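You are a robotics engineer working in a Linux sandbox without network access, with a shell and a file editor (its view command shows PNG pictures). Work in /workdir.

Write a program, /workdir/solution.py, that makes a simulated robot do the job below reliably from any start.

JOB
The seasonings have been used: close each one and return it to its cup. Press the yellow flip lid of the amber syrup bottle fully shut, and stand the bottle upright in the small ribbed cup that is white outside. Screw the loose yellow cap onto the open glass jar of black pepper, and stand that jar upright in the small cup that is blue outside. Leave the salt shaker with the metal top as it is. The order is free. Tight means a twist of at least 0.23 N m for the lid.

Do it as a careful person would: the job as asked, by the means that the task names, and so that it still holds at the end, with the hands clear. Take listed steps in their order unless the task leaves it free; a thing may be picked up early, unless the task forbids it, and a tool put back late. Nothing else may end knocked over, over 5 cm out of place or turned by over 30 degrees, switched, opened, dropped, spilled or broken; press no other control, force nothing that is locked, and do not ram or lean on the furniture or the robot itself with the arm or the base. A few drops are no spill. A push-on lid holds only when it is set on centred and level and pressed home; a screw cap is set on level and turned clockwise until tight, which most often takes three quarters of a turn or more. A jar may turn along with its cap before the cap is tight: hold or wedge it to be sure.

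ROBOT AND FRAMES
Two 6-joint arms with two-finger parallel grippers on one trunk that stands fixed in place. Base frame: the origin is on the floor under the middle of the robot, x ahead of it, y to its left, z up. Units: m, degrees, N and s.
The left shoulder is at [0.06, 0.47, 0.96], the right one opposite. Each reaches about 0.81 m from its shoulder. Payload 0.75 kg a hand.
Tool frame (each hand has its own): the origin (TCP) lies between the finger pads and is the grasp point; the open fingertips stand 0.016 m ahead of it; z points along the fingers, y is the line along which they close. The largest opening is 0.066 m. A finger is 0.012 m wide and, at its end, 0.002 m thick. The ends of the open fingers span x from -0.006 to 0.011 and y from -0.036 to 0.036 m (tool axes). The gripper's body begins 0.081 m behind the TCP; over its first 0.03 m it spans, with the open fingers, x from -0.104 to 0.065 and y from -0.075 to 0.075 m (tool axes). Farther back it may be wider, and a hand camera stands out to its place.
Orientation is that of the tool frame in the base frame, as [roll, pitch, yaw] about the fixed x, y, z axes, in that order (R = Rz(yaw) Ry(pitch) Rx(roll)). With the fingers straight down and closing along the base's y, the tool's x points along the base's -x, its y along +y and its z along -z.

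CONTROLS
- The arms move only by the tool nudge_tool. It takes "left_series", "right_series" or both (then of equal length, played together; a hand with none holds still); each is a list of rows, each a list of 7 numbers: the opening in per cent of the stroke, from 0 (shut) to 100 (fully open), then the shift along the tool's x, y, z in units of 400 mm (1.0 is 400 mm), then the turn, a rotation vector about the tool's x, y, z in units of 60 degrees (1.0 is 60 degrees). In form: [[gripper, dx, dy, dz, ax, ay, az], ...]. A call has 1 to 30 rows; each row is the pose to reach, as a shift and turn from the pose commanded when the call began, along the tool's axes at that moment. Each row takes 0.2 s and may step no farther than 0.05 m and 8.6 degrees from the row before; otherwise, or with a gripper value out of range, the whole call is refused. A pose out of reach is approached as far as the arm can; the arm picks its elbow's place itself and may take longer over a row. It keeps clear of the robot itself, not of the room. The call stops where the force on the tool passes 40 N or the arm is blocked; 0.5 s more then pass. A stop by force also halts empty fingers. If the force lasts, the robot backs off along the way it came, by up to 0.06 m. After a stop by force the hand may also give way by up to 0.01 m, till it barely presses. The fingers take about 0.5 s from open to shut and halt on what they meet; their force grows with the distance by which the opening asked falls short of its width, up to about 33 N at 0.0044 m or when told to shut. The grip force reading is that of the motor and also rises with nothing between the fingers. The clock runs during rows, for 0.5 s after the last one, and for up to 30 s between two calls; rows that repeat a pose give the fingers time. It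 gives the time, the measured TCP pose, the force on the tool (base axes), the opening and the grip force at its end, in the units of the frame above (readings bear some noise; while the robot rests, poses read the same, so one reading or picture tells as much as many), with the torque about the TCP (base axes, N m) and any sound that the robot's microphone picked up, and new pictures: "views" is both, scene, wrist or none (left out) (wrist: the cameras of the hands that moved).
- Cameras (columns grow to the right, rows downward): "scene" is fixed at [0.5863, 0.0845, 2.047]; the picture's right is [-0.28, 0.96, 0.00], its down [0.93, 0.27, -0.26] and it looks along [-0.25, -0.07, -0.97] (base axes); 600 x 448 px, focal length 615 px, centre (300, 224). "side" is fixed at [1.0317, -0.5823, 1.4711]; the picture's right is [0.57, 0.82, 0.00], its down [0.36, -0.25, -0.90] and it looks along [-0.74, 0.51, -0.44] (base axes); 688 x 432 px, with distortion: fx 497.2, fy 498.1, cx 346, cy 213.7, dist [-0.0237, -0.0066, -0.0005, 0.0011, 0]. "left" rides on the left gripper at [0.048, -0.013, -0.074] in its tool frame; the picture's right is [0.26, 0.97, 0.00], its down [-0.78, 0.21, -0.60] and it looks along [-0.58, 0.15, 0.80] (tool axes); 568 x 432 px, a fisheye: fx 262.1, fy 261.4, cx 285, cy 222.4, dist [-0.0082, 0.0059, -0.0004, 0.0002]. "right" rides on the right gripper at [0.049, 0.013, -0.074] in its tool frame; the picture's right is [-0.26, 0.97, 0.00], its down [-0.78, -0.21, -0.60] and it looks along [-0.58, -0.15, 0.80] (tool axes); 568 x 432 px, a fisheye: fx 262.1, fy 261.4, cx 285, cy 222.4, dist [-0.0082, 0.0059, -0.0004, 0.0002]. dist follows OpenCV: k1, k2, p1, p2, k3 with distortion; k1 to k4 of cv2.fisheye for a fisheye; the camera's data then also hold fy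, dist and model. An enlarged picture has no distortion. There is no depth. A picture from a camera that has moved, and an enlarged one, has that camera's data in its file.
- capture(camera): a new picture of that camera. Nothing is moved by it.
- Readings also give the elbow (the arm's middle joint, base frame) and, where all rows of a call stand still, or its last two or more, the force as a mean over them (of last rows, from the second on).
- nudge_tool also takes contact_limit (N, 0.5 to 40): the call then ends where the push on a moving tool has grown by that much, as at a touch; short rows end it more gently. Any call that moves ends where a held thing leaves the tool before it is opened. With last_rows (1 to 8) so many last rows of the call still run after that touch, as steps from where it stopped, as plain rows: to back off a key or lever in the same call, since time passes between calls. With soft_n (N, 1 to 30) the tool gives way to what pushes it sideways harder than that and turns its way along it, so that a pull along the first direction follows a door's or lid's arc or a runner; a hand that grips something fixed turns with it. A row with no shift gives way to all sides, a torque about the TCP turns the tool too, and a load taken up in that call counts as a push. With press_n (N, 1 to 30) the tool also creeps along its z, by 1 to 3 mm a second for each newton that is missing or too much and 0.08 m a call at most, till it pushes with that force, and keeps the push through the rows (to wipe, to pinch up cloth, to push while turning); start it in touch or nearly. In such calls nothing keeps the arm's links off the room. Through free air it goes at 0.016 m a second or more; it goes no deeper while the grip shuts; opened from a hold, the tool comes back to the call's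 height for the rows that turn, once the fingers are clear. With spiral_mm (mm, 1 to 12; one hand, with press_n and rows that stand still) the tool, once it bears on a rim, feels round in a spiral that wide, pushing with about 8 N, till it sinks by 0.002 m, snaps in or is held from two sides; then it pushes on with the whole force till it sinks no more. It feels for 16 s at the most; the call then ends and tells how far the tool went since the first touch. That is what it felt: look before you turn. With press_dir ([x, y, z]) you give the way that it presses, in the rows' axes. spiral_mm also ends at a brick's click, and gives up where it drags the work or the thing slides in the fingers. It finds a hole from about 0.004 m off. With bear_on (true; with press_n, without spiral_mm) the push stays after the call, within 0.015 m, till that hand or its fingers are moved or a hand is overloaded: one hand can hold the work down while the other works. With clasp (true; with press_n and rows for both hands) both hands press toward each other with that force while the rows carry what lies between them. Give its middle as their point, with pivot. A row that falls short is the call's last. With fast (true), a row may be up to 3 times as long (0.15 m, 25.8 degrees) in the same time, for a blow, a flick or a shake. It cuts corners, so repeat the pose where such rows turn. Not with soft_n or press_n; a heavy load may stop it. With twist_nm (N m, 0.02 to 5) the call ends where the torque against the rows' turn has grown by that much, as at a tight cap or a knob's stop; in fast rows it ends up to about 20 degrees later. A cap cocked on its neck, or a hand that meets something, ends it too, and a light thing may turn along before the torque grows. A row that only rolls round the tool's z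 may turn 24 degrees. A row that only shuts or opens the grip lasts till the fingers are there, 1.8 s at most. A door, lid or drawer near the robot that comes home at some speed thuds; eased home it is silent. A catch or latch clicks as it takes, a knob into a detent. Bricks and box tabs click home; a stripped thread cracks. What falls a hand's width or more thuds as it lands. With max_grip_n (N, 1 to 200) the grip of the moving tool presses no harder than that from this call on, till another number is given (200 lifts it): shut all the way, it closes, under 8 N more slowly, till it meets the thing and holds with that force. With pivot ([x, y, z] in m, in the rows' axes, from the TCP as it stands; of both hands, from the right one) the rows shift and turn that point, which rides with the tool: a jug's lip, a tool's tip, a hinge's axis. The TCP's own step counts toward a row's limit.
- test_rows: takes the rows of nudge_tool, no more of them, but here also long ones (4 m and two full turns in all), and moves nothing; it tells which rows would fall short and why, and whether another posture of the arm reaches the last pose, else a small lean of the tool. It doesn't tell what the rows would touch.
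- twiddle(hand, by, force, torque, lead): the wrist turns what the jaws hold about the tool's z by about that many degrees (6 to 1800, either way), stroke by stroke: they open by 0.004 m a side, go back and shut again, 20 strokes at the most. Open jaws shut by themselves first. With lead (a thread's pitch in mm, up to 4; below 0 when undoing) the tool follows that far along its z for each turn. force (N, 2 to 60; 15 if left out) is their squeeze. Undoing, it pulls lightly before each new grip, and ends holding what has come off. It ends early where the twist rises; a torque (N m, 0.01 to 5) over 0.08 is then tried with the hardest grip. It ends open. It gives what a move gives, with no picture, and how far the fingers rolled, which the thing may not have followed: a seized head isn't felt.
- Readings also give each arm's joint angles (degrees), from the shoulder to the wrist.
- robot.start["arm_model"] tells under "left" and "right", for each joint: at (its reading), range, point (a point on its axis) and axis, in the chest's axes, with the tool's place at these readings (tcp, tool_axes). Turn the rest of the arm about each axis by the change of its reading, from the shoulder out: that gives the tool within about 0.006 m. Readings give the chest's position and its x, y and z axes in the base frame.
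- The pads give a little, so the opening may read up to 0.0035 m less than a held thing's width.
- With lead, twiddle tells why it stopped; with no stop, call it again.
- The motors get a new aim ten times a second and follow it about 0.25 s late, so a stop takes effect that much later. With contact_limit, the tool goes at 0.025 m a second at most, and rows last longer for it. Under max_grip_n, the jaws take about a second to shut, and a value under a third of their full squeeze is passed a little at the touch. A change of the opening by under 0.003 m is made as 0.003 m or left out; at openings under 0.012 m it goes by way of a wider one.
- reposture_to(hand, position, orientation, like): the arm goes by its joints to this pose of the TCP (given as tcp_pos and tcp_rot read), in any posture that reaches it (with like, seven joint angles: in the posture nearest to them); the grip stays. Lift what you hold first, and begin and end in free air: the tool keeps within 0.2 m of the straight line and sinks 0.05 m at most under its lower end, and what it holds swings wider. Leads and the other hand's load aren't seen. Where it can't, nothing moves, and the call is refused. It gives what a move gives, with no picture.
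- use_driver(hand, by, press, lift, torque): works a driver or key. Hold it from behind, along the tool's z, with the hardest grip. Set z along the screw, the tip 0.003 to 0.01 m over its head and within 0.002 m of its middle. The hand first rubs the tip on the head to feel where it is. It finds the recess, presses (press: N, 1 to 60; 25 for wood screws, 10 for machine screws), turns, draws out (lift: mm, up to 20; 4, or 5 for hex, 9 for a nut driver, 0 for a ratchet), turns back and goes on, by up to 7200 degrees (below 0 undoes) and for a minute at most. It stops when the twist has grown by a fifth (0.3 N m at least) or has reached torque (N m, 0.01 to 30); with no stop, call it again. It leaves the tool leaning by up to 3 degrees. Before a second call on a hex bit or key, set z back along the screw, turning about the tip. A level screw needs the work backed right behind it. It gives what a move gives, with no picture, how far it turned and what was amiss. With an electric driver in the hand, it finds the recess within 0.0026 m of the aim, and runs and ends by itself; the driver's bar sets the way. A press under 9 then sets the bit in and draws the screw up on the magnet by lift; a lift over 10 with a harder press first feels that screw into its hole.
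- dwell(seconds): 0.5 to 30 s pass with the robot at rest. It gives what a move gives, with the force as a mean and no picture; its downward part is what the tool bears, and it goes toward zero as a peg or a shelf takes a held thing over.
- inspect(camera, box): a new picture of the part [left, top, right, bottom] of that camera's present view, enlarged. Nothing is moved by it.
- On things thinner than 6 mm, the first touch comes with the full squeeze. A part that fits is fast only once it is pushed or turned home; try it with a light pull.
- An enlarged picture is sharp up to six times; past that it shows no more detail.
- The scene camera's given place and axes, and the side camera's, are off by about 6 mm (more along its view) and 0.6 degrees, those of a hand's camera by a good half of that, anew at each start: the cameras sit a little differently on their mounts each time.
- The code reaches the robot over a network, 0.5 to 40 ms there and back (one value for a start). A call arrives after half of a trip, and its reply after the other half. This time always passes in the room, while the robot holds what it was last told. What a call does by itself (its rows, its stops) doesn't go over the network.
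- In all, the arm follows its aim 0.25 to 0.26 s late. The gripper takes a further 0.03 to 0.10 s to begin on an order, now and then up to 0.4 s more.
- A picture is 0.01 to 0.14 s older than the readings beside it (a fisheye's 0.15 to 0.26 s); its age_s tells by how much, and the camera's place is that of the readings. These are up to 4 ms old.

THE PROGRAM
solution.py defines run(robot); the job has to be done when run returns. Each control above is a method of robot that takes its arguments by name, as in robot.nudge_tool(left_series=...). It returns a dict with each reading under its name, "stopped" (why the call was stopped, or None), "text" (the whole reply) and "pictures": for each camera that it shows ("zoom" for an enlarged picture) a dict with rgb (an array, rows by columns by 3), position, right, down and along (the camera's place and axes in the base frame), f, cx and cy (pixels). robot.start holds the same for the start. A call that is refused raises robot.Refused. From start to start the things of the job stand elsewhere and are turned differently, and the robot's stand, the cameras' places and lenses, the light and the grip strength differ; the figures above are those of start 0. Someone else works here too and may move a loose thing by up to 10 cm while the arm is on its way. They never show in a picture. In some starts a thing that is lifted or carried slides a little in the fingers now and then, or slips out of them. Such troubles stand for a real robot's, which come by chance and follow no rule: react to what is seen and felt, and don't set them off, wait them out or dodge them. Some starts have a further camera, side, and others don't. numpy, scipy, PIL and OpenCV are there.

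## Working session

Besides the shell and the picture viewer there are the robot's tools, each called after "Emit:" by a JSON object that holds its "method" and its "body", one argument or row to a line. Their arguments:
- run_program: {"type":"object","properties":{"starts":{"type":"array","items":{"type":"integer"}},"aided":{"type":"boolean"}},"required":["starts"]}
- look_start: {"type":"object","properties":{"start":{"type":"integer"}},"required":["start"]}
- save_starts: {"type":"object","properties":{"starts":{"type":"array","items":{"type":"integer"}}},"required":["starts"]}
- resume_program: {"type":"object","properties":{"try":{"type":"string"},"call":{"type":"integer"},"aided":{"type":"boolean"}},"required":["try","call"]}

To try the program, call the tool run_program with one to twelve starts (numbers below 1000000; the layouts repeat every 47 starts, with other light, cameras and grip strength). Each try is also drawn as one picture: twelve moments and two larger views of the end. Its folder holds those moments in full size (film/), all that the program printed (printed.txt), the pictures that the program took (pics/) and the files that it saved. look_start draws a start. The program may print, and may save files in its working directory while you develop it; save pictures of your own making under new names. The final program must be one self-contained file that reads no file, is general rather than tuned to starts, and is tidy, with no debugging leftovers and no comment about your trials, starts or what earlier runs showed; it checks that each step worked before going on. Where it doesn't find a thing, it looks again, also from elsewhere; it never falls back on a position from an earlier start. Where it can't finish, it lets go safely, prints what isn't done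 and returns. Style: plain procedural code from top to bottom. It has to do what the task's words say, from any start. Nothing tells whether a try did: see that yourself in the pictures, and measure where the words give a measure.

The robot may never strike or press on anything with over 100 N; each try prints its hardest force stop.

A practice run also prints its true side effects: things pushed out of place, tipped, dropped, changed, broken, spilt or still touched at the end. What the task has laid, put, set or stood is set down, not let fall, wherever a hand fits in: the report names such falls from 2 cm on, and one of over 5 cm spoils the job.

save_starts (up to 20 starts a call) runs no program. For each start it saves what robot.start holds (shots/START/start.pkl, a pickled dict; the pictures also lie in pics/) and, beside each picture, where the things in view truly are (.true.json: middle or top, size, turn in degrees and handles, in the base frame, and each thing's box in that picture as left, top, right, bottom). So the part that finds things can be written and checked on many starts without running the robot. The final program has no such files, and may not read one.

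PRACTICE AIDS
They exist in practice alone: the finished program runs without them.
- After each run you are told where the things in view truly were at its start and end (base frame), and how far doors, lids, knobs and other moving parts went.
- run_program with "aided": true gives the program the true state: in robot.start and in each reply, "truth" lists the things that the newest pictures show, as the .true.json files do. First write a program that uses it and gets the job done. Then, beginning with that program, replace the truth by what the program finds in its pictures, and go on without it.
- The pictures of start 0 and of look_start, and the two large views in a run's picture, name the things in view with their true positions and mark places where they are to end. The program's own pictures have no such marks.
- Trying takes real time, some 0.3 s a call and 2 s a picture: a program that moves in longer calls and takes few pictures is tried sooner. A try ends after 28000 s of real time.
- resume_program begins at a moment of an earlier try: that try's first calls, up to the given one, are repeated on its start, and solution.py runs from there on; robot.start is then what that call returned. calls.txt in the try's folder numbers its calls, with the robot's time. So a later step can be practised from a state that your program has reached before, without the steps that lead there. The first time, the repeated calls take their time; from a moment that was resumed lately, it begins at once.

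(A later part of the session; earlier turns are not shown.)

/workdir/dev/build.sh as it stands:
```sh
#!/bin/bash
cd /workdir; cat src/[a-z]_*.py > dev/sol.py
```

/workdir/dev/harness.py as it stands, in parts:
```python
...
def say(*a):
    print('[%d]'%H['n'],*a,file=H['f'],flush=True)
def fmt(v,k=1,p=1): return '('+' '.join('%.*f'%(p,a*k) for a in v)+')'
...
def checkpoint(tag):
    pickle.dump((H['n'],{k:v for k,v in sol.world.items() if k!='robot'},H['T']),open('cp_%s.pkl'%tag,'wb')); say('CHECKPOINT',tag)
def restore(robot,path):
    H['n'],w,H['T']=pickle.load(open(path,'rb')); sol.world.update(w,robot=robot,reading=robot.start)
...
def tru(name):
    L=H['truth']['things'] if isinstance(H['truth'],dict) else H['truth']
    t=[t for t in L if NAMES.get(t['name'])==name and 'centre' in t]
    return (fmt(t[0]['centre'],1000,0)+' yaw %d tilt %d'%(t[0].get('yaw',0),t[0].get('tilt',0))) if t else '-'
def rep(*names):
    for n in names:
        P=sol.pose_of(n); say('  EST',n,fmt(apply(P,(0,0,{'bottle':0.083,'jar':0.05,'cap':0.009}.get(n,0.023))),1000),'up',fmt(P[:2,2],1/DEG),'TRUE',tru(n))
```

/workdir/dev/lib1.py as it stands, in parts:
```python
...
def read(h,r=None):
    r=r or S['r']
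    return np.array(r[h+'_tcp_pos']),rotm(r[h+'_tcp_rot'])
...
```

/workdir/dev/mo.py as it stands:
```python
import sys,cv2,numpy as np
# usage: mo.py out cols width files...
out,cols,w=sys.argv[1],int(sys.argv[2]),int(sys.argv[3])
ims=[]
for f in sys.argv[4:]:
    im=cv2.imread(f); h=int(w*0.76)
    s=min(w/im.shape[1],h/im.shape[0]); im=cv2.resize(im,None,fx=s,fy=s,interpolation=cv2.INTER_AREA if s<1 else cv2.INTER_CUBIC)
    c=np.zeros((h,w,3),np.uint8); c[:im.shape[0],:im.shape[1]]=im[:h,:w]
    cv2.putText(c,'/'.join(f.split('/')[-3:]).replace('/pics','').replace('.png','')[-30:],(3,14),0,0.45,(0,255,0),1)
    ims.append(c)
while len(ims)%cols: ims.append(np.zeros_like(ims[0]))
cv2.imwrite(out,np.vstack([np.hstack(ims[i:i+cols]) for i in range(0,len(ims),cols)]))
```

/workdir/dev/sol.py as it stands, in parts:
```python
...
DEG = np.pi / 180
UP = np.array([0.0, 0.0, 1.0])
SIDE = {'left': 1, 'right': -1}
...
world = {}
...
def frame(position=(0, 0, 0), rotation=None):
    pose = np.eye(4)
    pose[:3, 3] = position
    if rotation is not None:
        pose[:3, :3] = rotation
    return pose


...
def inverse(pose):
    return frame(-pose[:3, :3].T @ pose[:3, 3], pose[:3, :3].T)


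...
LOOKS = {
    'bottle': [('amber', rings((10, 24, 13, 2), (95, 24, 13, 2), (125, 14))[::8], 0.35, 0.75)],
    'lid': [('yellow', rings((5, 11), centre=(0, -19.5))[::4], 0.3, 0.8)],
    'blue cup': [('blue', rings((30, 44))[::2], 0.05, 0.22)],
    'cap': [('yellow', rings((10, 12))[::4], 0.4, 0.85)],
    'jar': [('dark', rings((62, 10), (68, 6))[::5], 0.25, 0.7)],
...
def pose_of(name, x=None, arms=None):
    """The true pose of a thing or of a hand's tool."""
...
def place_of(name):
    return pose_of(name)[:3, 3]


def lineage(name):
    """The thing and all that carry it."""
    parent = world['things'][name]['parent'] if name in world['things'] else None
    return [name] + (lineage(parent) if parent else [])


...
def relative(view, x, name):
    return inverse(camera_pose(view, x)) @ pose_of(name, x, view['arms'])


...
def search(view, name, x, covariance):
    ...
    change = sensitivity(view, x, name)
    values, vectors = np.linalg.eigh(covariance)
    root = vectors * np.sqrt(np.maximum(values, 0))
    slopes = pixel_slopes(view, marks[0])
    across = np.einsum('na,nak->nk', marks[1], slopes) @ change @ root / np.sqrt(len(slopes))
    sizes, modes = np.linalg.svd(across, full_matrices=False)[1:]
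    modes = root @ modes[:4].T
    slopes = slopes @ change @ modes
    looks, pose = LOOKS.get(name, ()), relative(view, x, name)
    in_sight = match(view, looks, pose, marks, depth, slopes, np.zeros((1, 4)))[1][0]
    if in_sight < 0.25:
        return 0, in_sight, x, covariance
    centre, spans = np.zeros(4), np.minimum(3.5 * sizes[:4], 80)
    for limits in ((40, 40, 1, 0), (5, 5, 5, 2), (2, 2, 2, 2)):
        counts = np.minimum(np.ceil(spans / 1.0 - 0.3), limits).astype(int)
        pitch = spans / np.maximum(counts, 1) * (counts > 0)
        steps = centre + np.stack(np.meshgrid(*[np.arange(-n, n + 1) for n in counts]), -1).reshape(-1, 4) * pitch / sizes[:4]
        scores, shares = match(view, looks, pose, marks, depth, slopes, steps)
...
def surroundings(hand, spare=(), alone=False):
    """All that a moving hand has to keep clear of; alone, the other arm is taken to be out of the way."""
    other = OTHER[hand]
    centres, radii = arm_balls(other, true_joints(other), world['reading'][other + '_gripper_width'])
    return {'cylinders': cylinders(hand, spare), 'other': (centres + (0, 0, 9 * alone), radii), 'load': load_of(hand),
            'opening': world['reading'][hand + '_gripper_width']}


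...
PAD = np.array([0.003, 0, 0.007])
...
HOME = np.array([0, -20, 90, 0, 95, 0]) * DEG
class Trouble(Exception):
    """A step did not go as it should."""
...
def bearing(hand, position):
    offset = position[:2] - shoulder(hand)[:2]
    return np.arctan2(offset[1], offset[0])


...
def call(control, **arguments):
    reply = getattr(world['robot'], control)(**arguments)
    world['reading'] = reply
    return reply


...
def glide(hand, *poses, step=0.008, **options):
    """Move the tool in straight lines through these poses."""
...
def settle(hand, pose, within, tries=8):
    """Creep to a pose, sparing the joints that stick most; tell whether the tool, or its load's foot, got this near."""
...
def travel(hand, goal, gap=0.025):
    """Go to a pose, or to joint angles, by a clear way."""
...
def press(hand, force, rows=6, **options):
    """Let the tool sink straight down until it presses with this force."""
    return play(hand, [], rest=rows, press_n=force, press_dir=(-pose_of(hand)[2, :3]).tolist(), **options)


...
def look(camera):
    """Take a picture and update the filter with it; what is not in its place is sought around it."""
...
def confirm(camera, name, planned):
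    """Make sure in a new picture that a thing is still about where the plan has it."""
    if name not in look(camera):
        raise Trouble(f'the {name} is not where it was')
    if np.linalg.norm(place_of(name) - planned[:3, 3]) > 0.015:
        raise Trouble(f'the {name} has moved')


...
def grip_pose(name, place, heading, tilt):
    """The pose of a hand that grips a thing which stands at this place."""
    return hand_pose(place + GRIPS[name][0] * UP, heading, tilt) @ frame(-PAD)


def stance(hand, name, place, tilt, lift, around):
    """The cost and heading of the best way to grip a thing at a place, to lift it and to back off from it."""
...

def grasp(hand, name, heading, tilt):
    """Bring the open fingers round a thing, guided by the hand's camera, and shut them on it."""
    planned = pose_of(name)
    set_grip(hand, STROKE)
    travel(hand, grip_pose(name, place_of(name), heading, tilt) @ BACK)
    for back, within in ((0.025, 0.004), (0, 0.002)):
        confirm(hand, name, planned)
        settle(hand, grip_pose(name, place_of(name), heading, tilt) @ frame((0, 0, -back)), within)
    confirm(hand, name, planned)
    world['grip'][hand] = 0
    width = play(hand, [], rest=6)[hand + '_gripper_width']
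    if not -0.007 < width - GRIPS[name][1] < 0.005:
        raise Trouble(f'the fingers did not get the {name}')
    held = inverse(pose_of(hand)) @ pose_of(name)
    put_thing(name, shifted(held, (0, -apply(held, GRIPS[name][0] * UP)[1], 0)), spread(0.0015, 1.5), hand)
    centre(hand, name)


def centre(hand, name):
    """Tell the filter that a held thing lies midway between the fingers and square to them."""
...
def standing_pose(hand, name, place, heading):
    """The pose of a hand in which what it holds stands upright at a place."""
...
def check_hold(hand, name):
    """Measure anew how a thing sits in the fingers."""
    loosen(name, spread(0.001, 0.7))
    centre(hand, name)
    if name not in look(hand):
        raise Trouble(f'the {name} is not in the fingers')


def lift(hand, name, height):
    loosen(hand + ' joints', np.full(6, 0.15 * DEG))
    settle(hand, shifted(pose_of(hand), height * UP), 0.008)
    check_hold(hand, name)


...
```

View /workdir/dev/a.png

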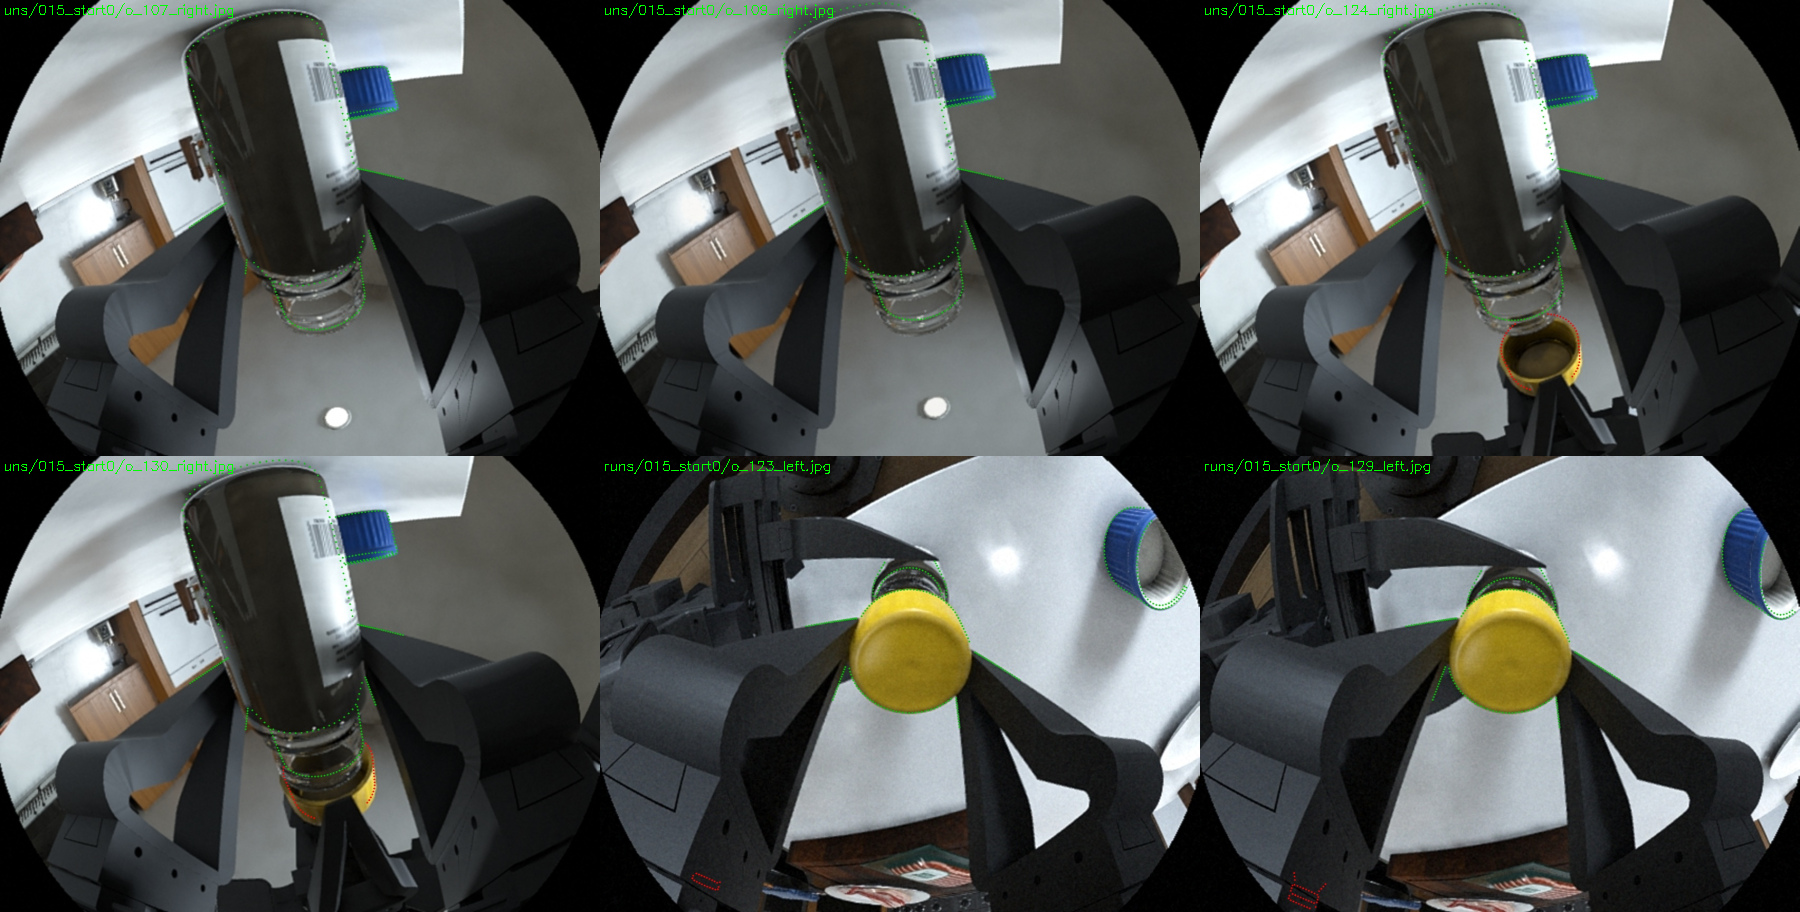

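```bash
cd /workdir; python - <<'E'
p='src/f_carry.py'; s=open(p).read()
s=s.replace('''def grasp(hand, name, heading, tilt):
    """Bring the open fingers round a thing, guided by the hand's camera, and shut them on it."""''','''def reach_round(hand, name, heading, tilt):
    """Bring the open fingers round a thing, guided by the hand's camera."""''')
s=s.replace('''    confirm(hand, name, planned)
    world['grip'][hand] = 0
''','''    confirm(hand, name, planned)


def clamp(hand, name):
    world['grip'][hand] = 0
''')
s=s.replace('''        raise Trouble(f'the fingers did not get the {name}')
''','''        raise Trouble(f'the fingers did not get the {name}')


def grasp(hand, name, heading, tilt):
    reach_round(hand, name, heading, tilt)
    clamp(hand, name)
''')
s=s.replace("@ frame(-PAD)","@ frame(-PAD * (name != 'cap', 1, 1))")
open(p,'w').write(s)
p='src/b_vision.py'; s=open(p).read()
s=s.replace("    looks, pose = LOOKS.get(name, ()), relative(view, x, name)\n","    looks, pose = () if lineage(name)[-1] in SIDE else LOOKS[name], relative(view, x, name)\n")
open(p,'w').write(s)
E
cat > dev/exp.py <<'E'
import harness,sol
from harness import *
from sol import *
def rel():
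    r=inverse(pose_of('jar'))@pose_of('cap'); say('  cap-jar',fmt(r[:3,3],1000),'tilt',fmt(r[:2,2],1/DEG),'TRUE cap',tru('cap'),'jar',tru('jar'))
def f(robot):
    restore(robot,'/workdir/runs/014_start0/cp_spot.pkl')
    travel('left',HOME)
    cost,hold=stance('right','jar',place_of('jar'),80*DEG,0,surroundings('right',['jar'],True))
    reach_round('right','jar',hold,80*DEG); checkpoint('round')
    cost,heading=stance('left','cap',place_of('cap'),0,0.04,surroundings('left',['cap'])); say(cost,heading/DEG)
    grasp('left','cap',heading,0); lift('left','cap',0.04); rep('cap'); say(fmt((inverse(pose_of('left'))@pose_of('cap'))[:3,3],1000)); checkpoint('cap')
    heading=bearing('left',place_of('jar'))
    at=lambda h: standing_pose('left','cap',place_of('jar')+(0.1+h)*UP,heading)
    travel('left',at(0.03),0.02)
    check_hold('left','cap'); look('right'); rel(); say(settle('left',at(0.012),0.0015))
    look('left'); look('right'); rel(); say(settle('left',at(0.005),0.0008))
    look('left'); look('right'); rel(); checkpoint('over')
    glide('left',at(-0.004),step=0.002); look('right'); rel()
    press('left',3); look('right'); rel(); checkpoint('on')
    clamp('right','jar'); look('right'); rel(); checkpoint('clamped')
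    r=call('twiddle',hand='left',by=720,force=20,torque=0.3,lead=3); print(r['text'][:900]); look('right'); rel()
E
bash dev/build.sh
```

```text
(no output)
```

Emit:
{"method": "resume_program", "body": {
  "try": "014_start0",
  "call": 92,
  "aided": true
}}

```text
start 0: the program ran to its end; ended at 218 s after 43 calls; force stops 0; side effects: spice is still touched; picture: runs/016_start0/film.png
truly, at the start (base frame, m): cane syrup bottle flip lid middle [0.46, -0.044, 1.102], turned to 80.0 degrees (shut 0.0, open 150.0); cane syrup bottle middle [0.477, -0.052, 0.998], turned 65.0 degrees; fat dish top [0.543, -0.241, 0.923], turned -4.0 degrees; spice jar middle [0.496, 0.088, 0.965], turned -179.0 degrees; ramekin top [0.46, 0.344, 0.923], turned -90.0 degrees; ramekin middle [0.46, 0.344, 0.938], turned -90.0 degrees; salt shaker middle [0.5, -0.356, 0.959], turned -90.0 degrees; lid middle [0.5, 0.234, 0.924], turned -90.0 degrees; drippings dish middle [0.543, -0.241, 0.938], turned -4.0 degrees
truly, at the end (base frame, m): cane syrup bottle flip lid middle [0.544, -0.242, 1.094], turned to -0.0 degrees (shut 0.0, open 150.0); cane syrup bottle middle [0.544, -0.242, 1.006], turned 45.0 degrees; spice jar middle [0.4, 0.131, 0.967], turned 178.0 degrees; ramekin top [0.46, 0.344, 0.923], turned -90.0 degrees; lid middle [0.393, 0.319, 0.924], turned 178.0 degrees; ramekin middle [0.46, 0.344, 0.938], turned -90.0 degrees; drippings dish middle [0.543, -0.241, 0.938], turned -4.0 degrees
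truly, parts that move: cane syrup bottle flip lid turns from 0 (shut) to 150 (open) degrees: 80 at the start, -0 to 80 on the way, -0 at the end
time: 218.4
left_tcp_pos: [0.3935, 0.1367, 1.0921]
left_tcp_rot: [177.2, -4.2, -30.4]
left_ft_force: [-11.6, 11.2, -11.8]
left_moment: [-0.17, -0.24, 0.06]
left_gripper_width: 0.0654
left_finger_force: 0.0
left_joint angles: [44.2, 21.1, 0.0, 54.9, 1.7, 99.2, -165.9]
left_elbow: [0.1771, 0.3559, 1.2178]
right_tcp_pos: [0.4017, 0.1323, 0.9818]
right_tcp_rot: [-149.0, 76.2, -87.5]
right_ft_force: [1.4, 4.8, -0.2]
right_moment: [0.1, 0.05, -0.05]
right_gripper_width: 0.0405
right_finger_force: 32.6
right_joint angles: [60.3, 37.7, 0.0, 79.7, -1.8, -15.6, -5.6]
right_elbow: [0.174, -0.2701, 1.1611]
chest position: [0.0, -0.0, 0.96]
chest axes: [[1.0, 0.0, 0.0], [0.0, 1.0, 0.0], [0.0, 0.0, 1.0]]
stopped: the force on the tool changed by as much as was asked; the commanded pose is now the measured one
fingers rolled: 150.0
strokes: 2
```

```bash
cd /workdir; cut -c1-260 runs/016_start0/log.txt | sed 's/| err.*//' | sed -n '/CHECKPOINT cap/,$p'
```

```text
[117] CHECKPOINT cap
[118] nudge l 15  (406.9 132.6 1066.2) F (-16 18 -12) Mz -0.05 w37.2  
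[119] LOOK 119 left left 0.94/0.6 blue cup 0.85/0.7 cap 0.99/0.7 jar 0.61/0.7 
[120] LOOK 120 right right 0.94/1.0 blue cup 0.76/0.6 cap 0.88/0.8 jar 0.46/0.9 
[120]   cap-jar (-1.7 -0.5 137.0) tilt (1.1 -1.0) TRUE cap (400 130 1058) yaw -92 tilt 1 jar (401 131 965) yaw 177 tilt 0
[121] nudge l 6  (406.1 132.1 1040.4) F (17 -19 8) Mz 0.03 w37.2  
[121] True
[122] LOOK 122 left left 0.94/0.6 lid 0.00/0.9 blue cup 0.88/0.5 cap 0.98/0.7 jar 0.61/0.6 
[123] LOOK 123 right right 0.94/1.0 blue cup 0.77/0.6 cap 0.81/0.5 jar 0.52/0.9 
[123]   cap-jar (-1.0 -0.5 109.8) tilt (0.4 -0.7) TRUE cap (400 130 1031) yaw -92 tilt 2 jar (401 131 965) yaw 177 tilt 0
[124] nudge l 3  (406.5 133.1 1034.1) F (18 -19 7) Mz 0.05 w37.2  
[125] nudge l 3  (406.9 133.2 1034.5) F (2 -4 -4) Mz 0.02 w37.2  
[125] True
[126] LOOK 126 left left 0.92/0.6 lid 0.00/0.9 blue cup 0.85/0.5 cap 0.99/0.7 jar 0.59/0.5 
[127] LOOK 127 right right 0.94/1.0 blue cup 0.78/0.6 cap 0.85/0.4 jar 0.57/0.9 
[127]   cap-jar (-0.1 0.4 103.9) tilt (0.4 -0.1) TRUE cap (401 131 1026) yaw -92 tilt 3 jar (401 131 965) yaw 177 tilt 0
[127] CHECKPOINT over
[128] nudge l 5  (407.7 132.7 1033.8) F (16 -16 11) Mz 0.0 w37.2  
[129] LOOK 129 right right 0.94/1.0 blue cup 0.79/0.6 cap 0.84/0.4 jar 0.56/0.9 
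[129]   cap-jar (0.9 -0.2 103.2) tilt (-0.3 0.4) TRUE cap (402 130 1025) yaw -92 tilt 4 jar (401 131 965) yaw 177 tilt 0
[130] nudge l 7 {'press_n': 3, 'press_dir': [0.05, 0.0, 1.0]} (407.4 133.0 1033.8) F (16 -15 11) Mz -0.05 w37.2  
[131] LOOK 131 right right 0.94/1.0 blue cup 0.78/0.6 cap 0.85/0.4 jar 0.58/0.9 
[131]   cap-jar (0.6 0.1 103.3) tilt (-0.5 0.5) TRUE cap (402 130 1025) yaw -92 tilt 4 jar (401 131 965) yaw 177 tilt 0
[131] CHECKPOINT on
[132] nudge r 7  (403.0 128.7 985.4) F (5 8 0) Mz 0.0 w40.5  
[133] LOOK 133 right right 0.88/0.5 blue cup 0.80/0.6 cap 0.81/0.4 jar 0.60/0.8 
[133]   cap-jar (0.4 0.2 103.2) tilt (-0.4 0.4) TRUE cap (402 131 1025) yaw -92 tilt 4 jar (401 131 965) yaw 177 tilt 0
[133] CHECKPOINT clamped
[134] twidd l 0 {'by': 720, 'force': 20, 'torque': 0.3, 'lead': 3} (401.7 138.5 1093.9) F (-12 11 -12) Mz 0.06 w65.4 the force on the tool changed by as much as was asked; the commanded pose is now the measured one stopped: the force on the tool changed by as 
[135] LOOK 135 right right 0.85/0.6 blue cup 0.74/0.6 cap 0.13/1.0 jar 0.51/0.8 
[135]   cap-jar (-4.1 4.4 163.6) tilt (-6.0 4.7) TRUE cap (393 319 924) yaw 178 tilt 180 jar (400 131 967) yaw 178 tilt 1
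```

```bash
cd /workdir; python - <<'E'
import cv2,numpy as np,pickle
L,T=pickle.load(open('runs/016_start0/log.pkl','rb'))
P={n:r['pictures'] for n,(k,a,r) in enumerate(L,92) if k=='capture'}
def crop(n,c,x,y,w,h,k): 
    a=cv2.resize(P[n][c]['rgb'][y:y+h,x:x+w,::-1],None,fx=k,fy=k,interpolation=cv2.INTER_CUBIC)
    b=cv2.resize(cv2.imread('runs/016_start0/o_%03d_%s.jpg'%(n,c))[2*y:2*(y+h),2*x:2*(x+w)],None,fx=k/2,fy=k/2,interpolation=cv2.INTER_CUBIC)
    return np.vstack([a[::-1,::-1] if c=='right' else a,b[::-1,::-1] if c=='right' else b])
cv2.imwrite('dev/a.png',np.hstack([crop(120,'right',245,245,130,140,3.5),crop(123,'right',245,245,130,140,3.5),crop(131,'right',245,245,130,140,3.5),crop(126,'left',220,105,140,140,3.5)]))
E
```

```text
(no output)
```

View /workdir/dev/a.png

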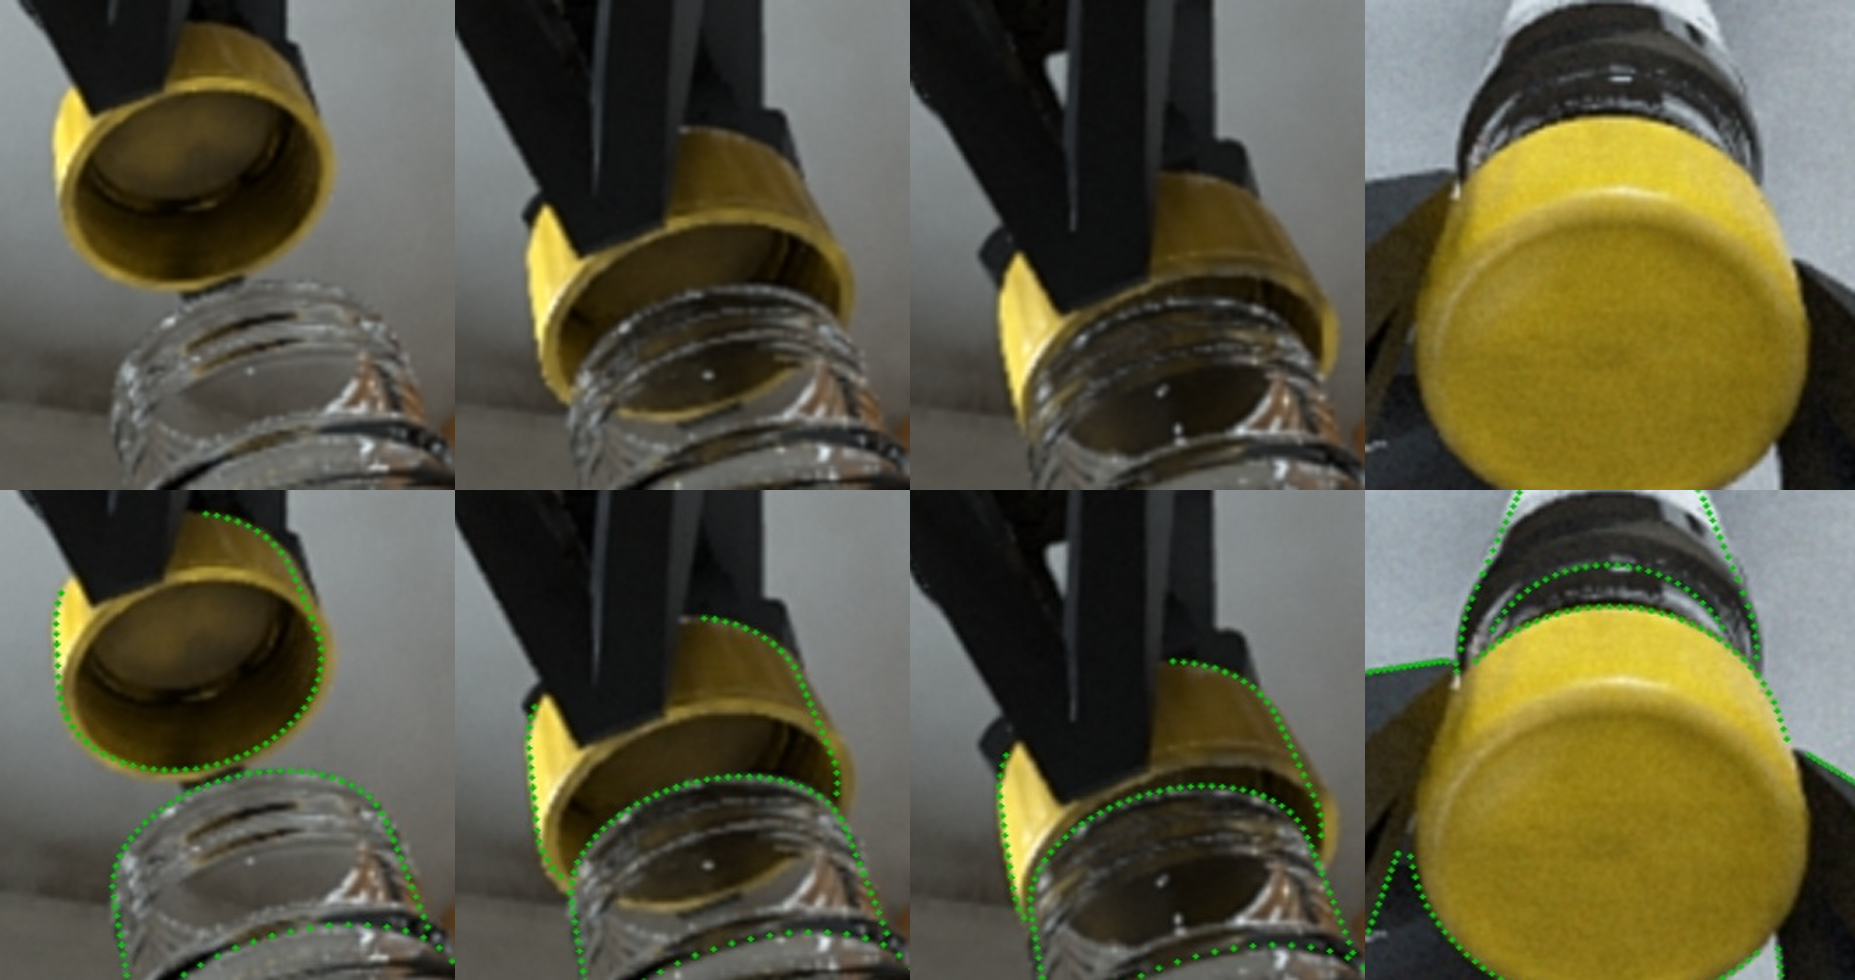

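```bash
cd /workdir; cat > dev/exp.py <<'E'
import harness,sol
from harness import *
from sol import *
def rel():
    r=inverse(pose_of('jar'))@pose_of('cap'); say('  cap-jar',fmt(r[:3,3],1000),'tilt',fmt(r[:2,2],1/DEG),'TRUE cap',tru('cap'),'jar',tru('jar'))
def f(robot):
    restore(robot,'/workdir/runs/016_start0/cp_clamped.pkl')
    robot.inspect(camera='right',box=[245,260,385,370]); robot.inspect(camera='left',box=[200,105,400,260])
    r=press('left',5,spiral_mm=3); print(r['text'][-300:]); look('right'); rel(); checkpoint('spiral')
    robot.inspect(camera='right',box=[245,260,385,370])
E
bash dev/build.sh
```

```text
(no output)
```

Emit:
{"method": "resume_program", "body": {
  "try": "016_start0",
  "call": 133,
  "aided": true
}}

```text
start 0: the program ran to its end; ended at 199 s after 5 calls; force stops 0; side effects: spice is still touched; spice/cap is still touched; picture: runs/017_start0/film.png
truly, at the start (base frame, m): cane syrup bottle flip lid middle [0.46, -0.044, 1.102], turned to 80.0 degrees (shut 0.0, open 150.0); cane syrup bottle middle [0.477, -0.052, 0.998], turned 65.0 degrees; fat dish top [0.543, -0.241, 0.923], turned -4.0 degrees; spice jar middle [0.496, 0.088, 0.965], turned -179.0 degrees; ramekin top [0.46, 0.344, 0.923], turned -90.0 degrees; ramekin middle [0.46, 0.344, 0.938], turned -90.0 degrees; salt shaker middle [0.5, -0.356, 0.959], turned -90.0 degrees; lid middle [0.5, 0.234, 0.924], turned -90.0 degrees; drippings dish middle [0.543, -0.241, 0.938], turned -4.0 degrees
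truly, at the end (base frame, m): cane syrup bottle flip lid middle [0.544, -0.242, 1.094], turned to -0.0 degrees (shut 0.0, open 150.0); cane syrup bottle middle [0.544, -0.242, 1.006], turned 45.0 degrees; spice jar middle [0.402, 0.13, 0.965], turned 177.0 degrees; ramekin top [0.46, 0.344, 0.923], turned -90.0 degrees; lid middle [0.402, 0.128, 1.014], turned -95.0 degrees; ramekin middle [0.46, 0.344, 0.938], turned -90.0 degrees; drippings dish middle [0.543, -0.241, 0.938], turned -4.0 degrees
truly, parts that move: cane syrup bottle flip lid turns from 0 (shut) to 150 (open) degrees: 80 at the start, -0 to 80 on the way, -0 at the end
e left tool went since the first touch: [0.0001, -0.0016, -0.0116]
chest position: [-0.0001, -0.0, 0.96]
chest axes: [[1.0, 0.0, 0.0001], [0.0, 1.0, 0.0], [-0.0001, 0.0, 1.0]]
stopped in row 7 (left hand): it sank and bears again, or is held from two sides; the commanded pose is now the measured one
```

```bash
cd /workdir; cut -c1-360 runs/017_start0/log.txt | sed 's/| err.*//'; python dev/mo.py dev/a.png 3 620 runs/017_start0/pics/*zoom.png
```

```text
[136] nudge l 7 {'press_n': 5, 'press_dir': [0.06, -0.0, 1.0], 'spiral_mm': 3} (407.2 131.6 1021.9) F (-4 3 -2) Mz 0.0 w37.2 stopped in row 7 (left hand): it sank and bears again, or is held from two sides; the commanded pose is now the measured one the left tool went since the first touch: [0.0001, -0.0016, -0.0116] | stopped in row 7 (left hand): it sank a
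[137] LOOK 137 right right 0.86/0.5 blue cup 0.83/0.6 cap 0.69/0.4 jar 0.47/0.5 
[137]   cap-jar (1.1 -1.6 91.4) tilt (-2.0 1.4) TRUE cap (402 128 1014) yaw -95 tilt 8 jar (402 130 965) yaw 177 tilt 1
[137] CHECKPOINT spiral
```

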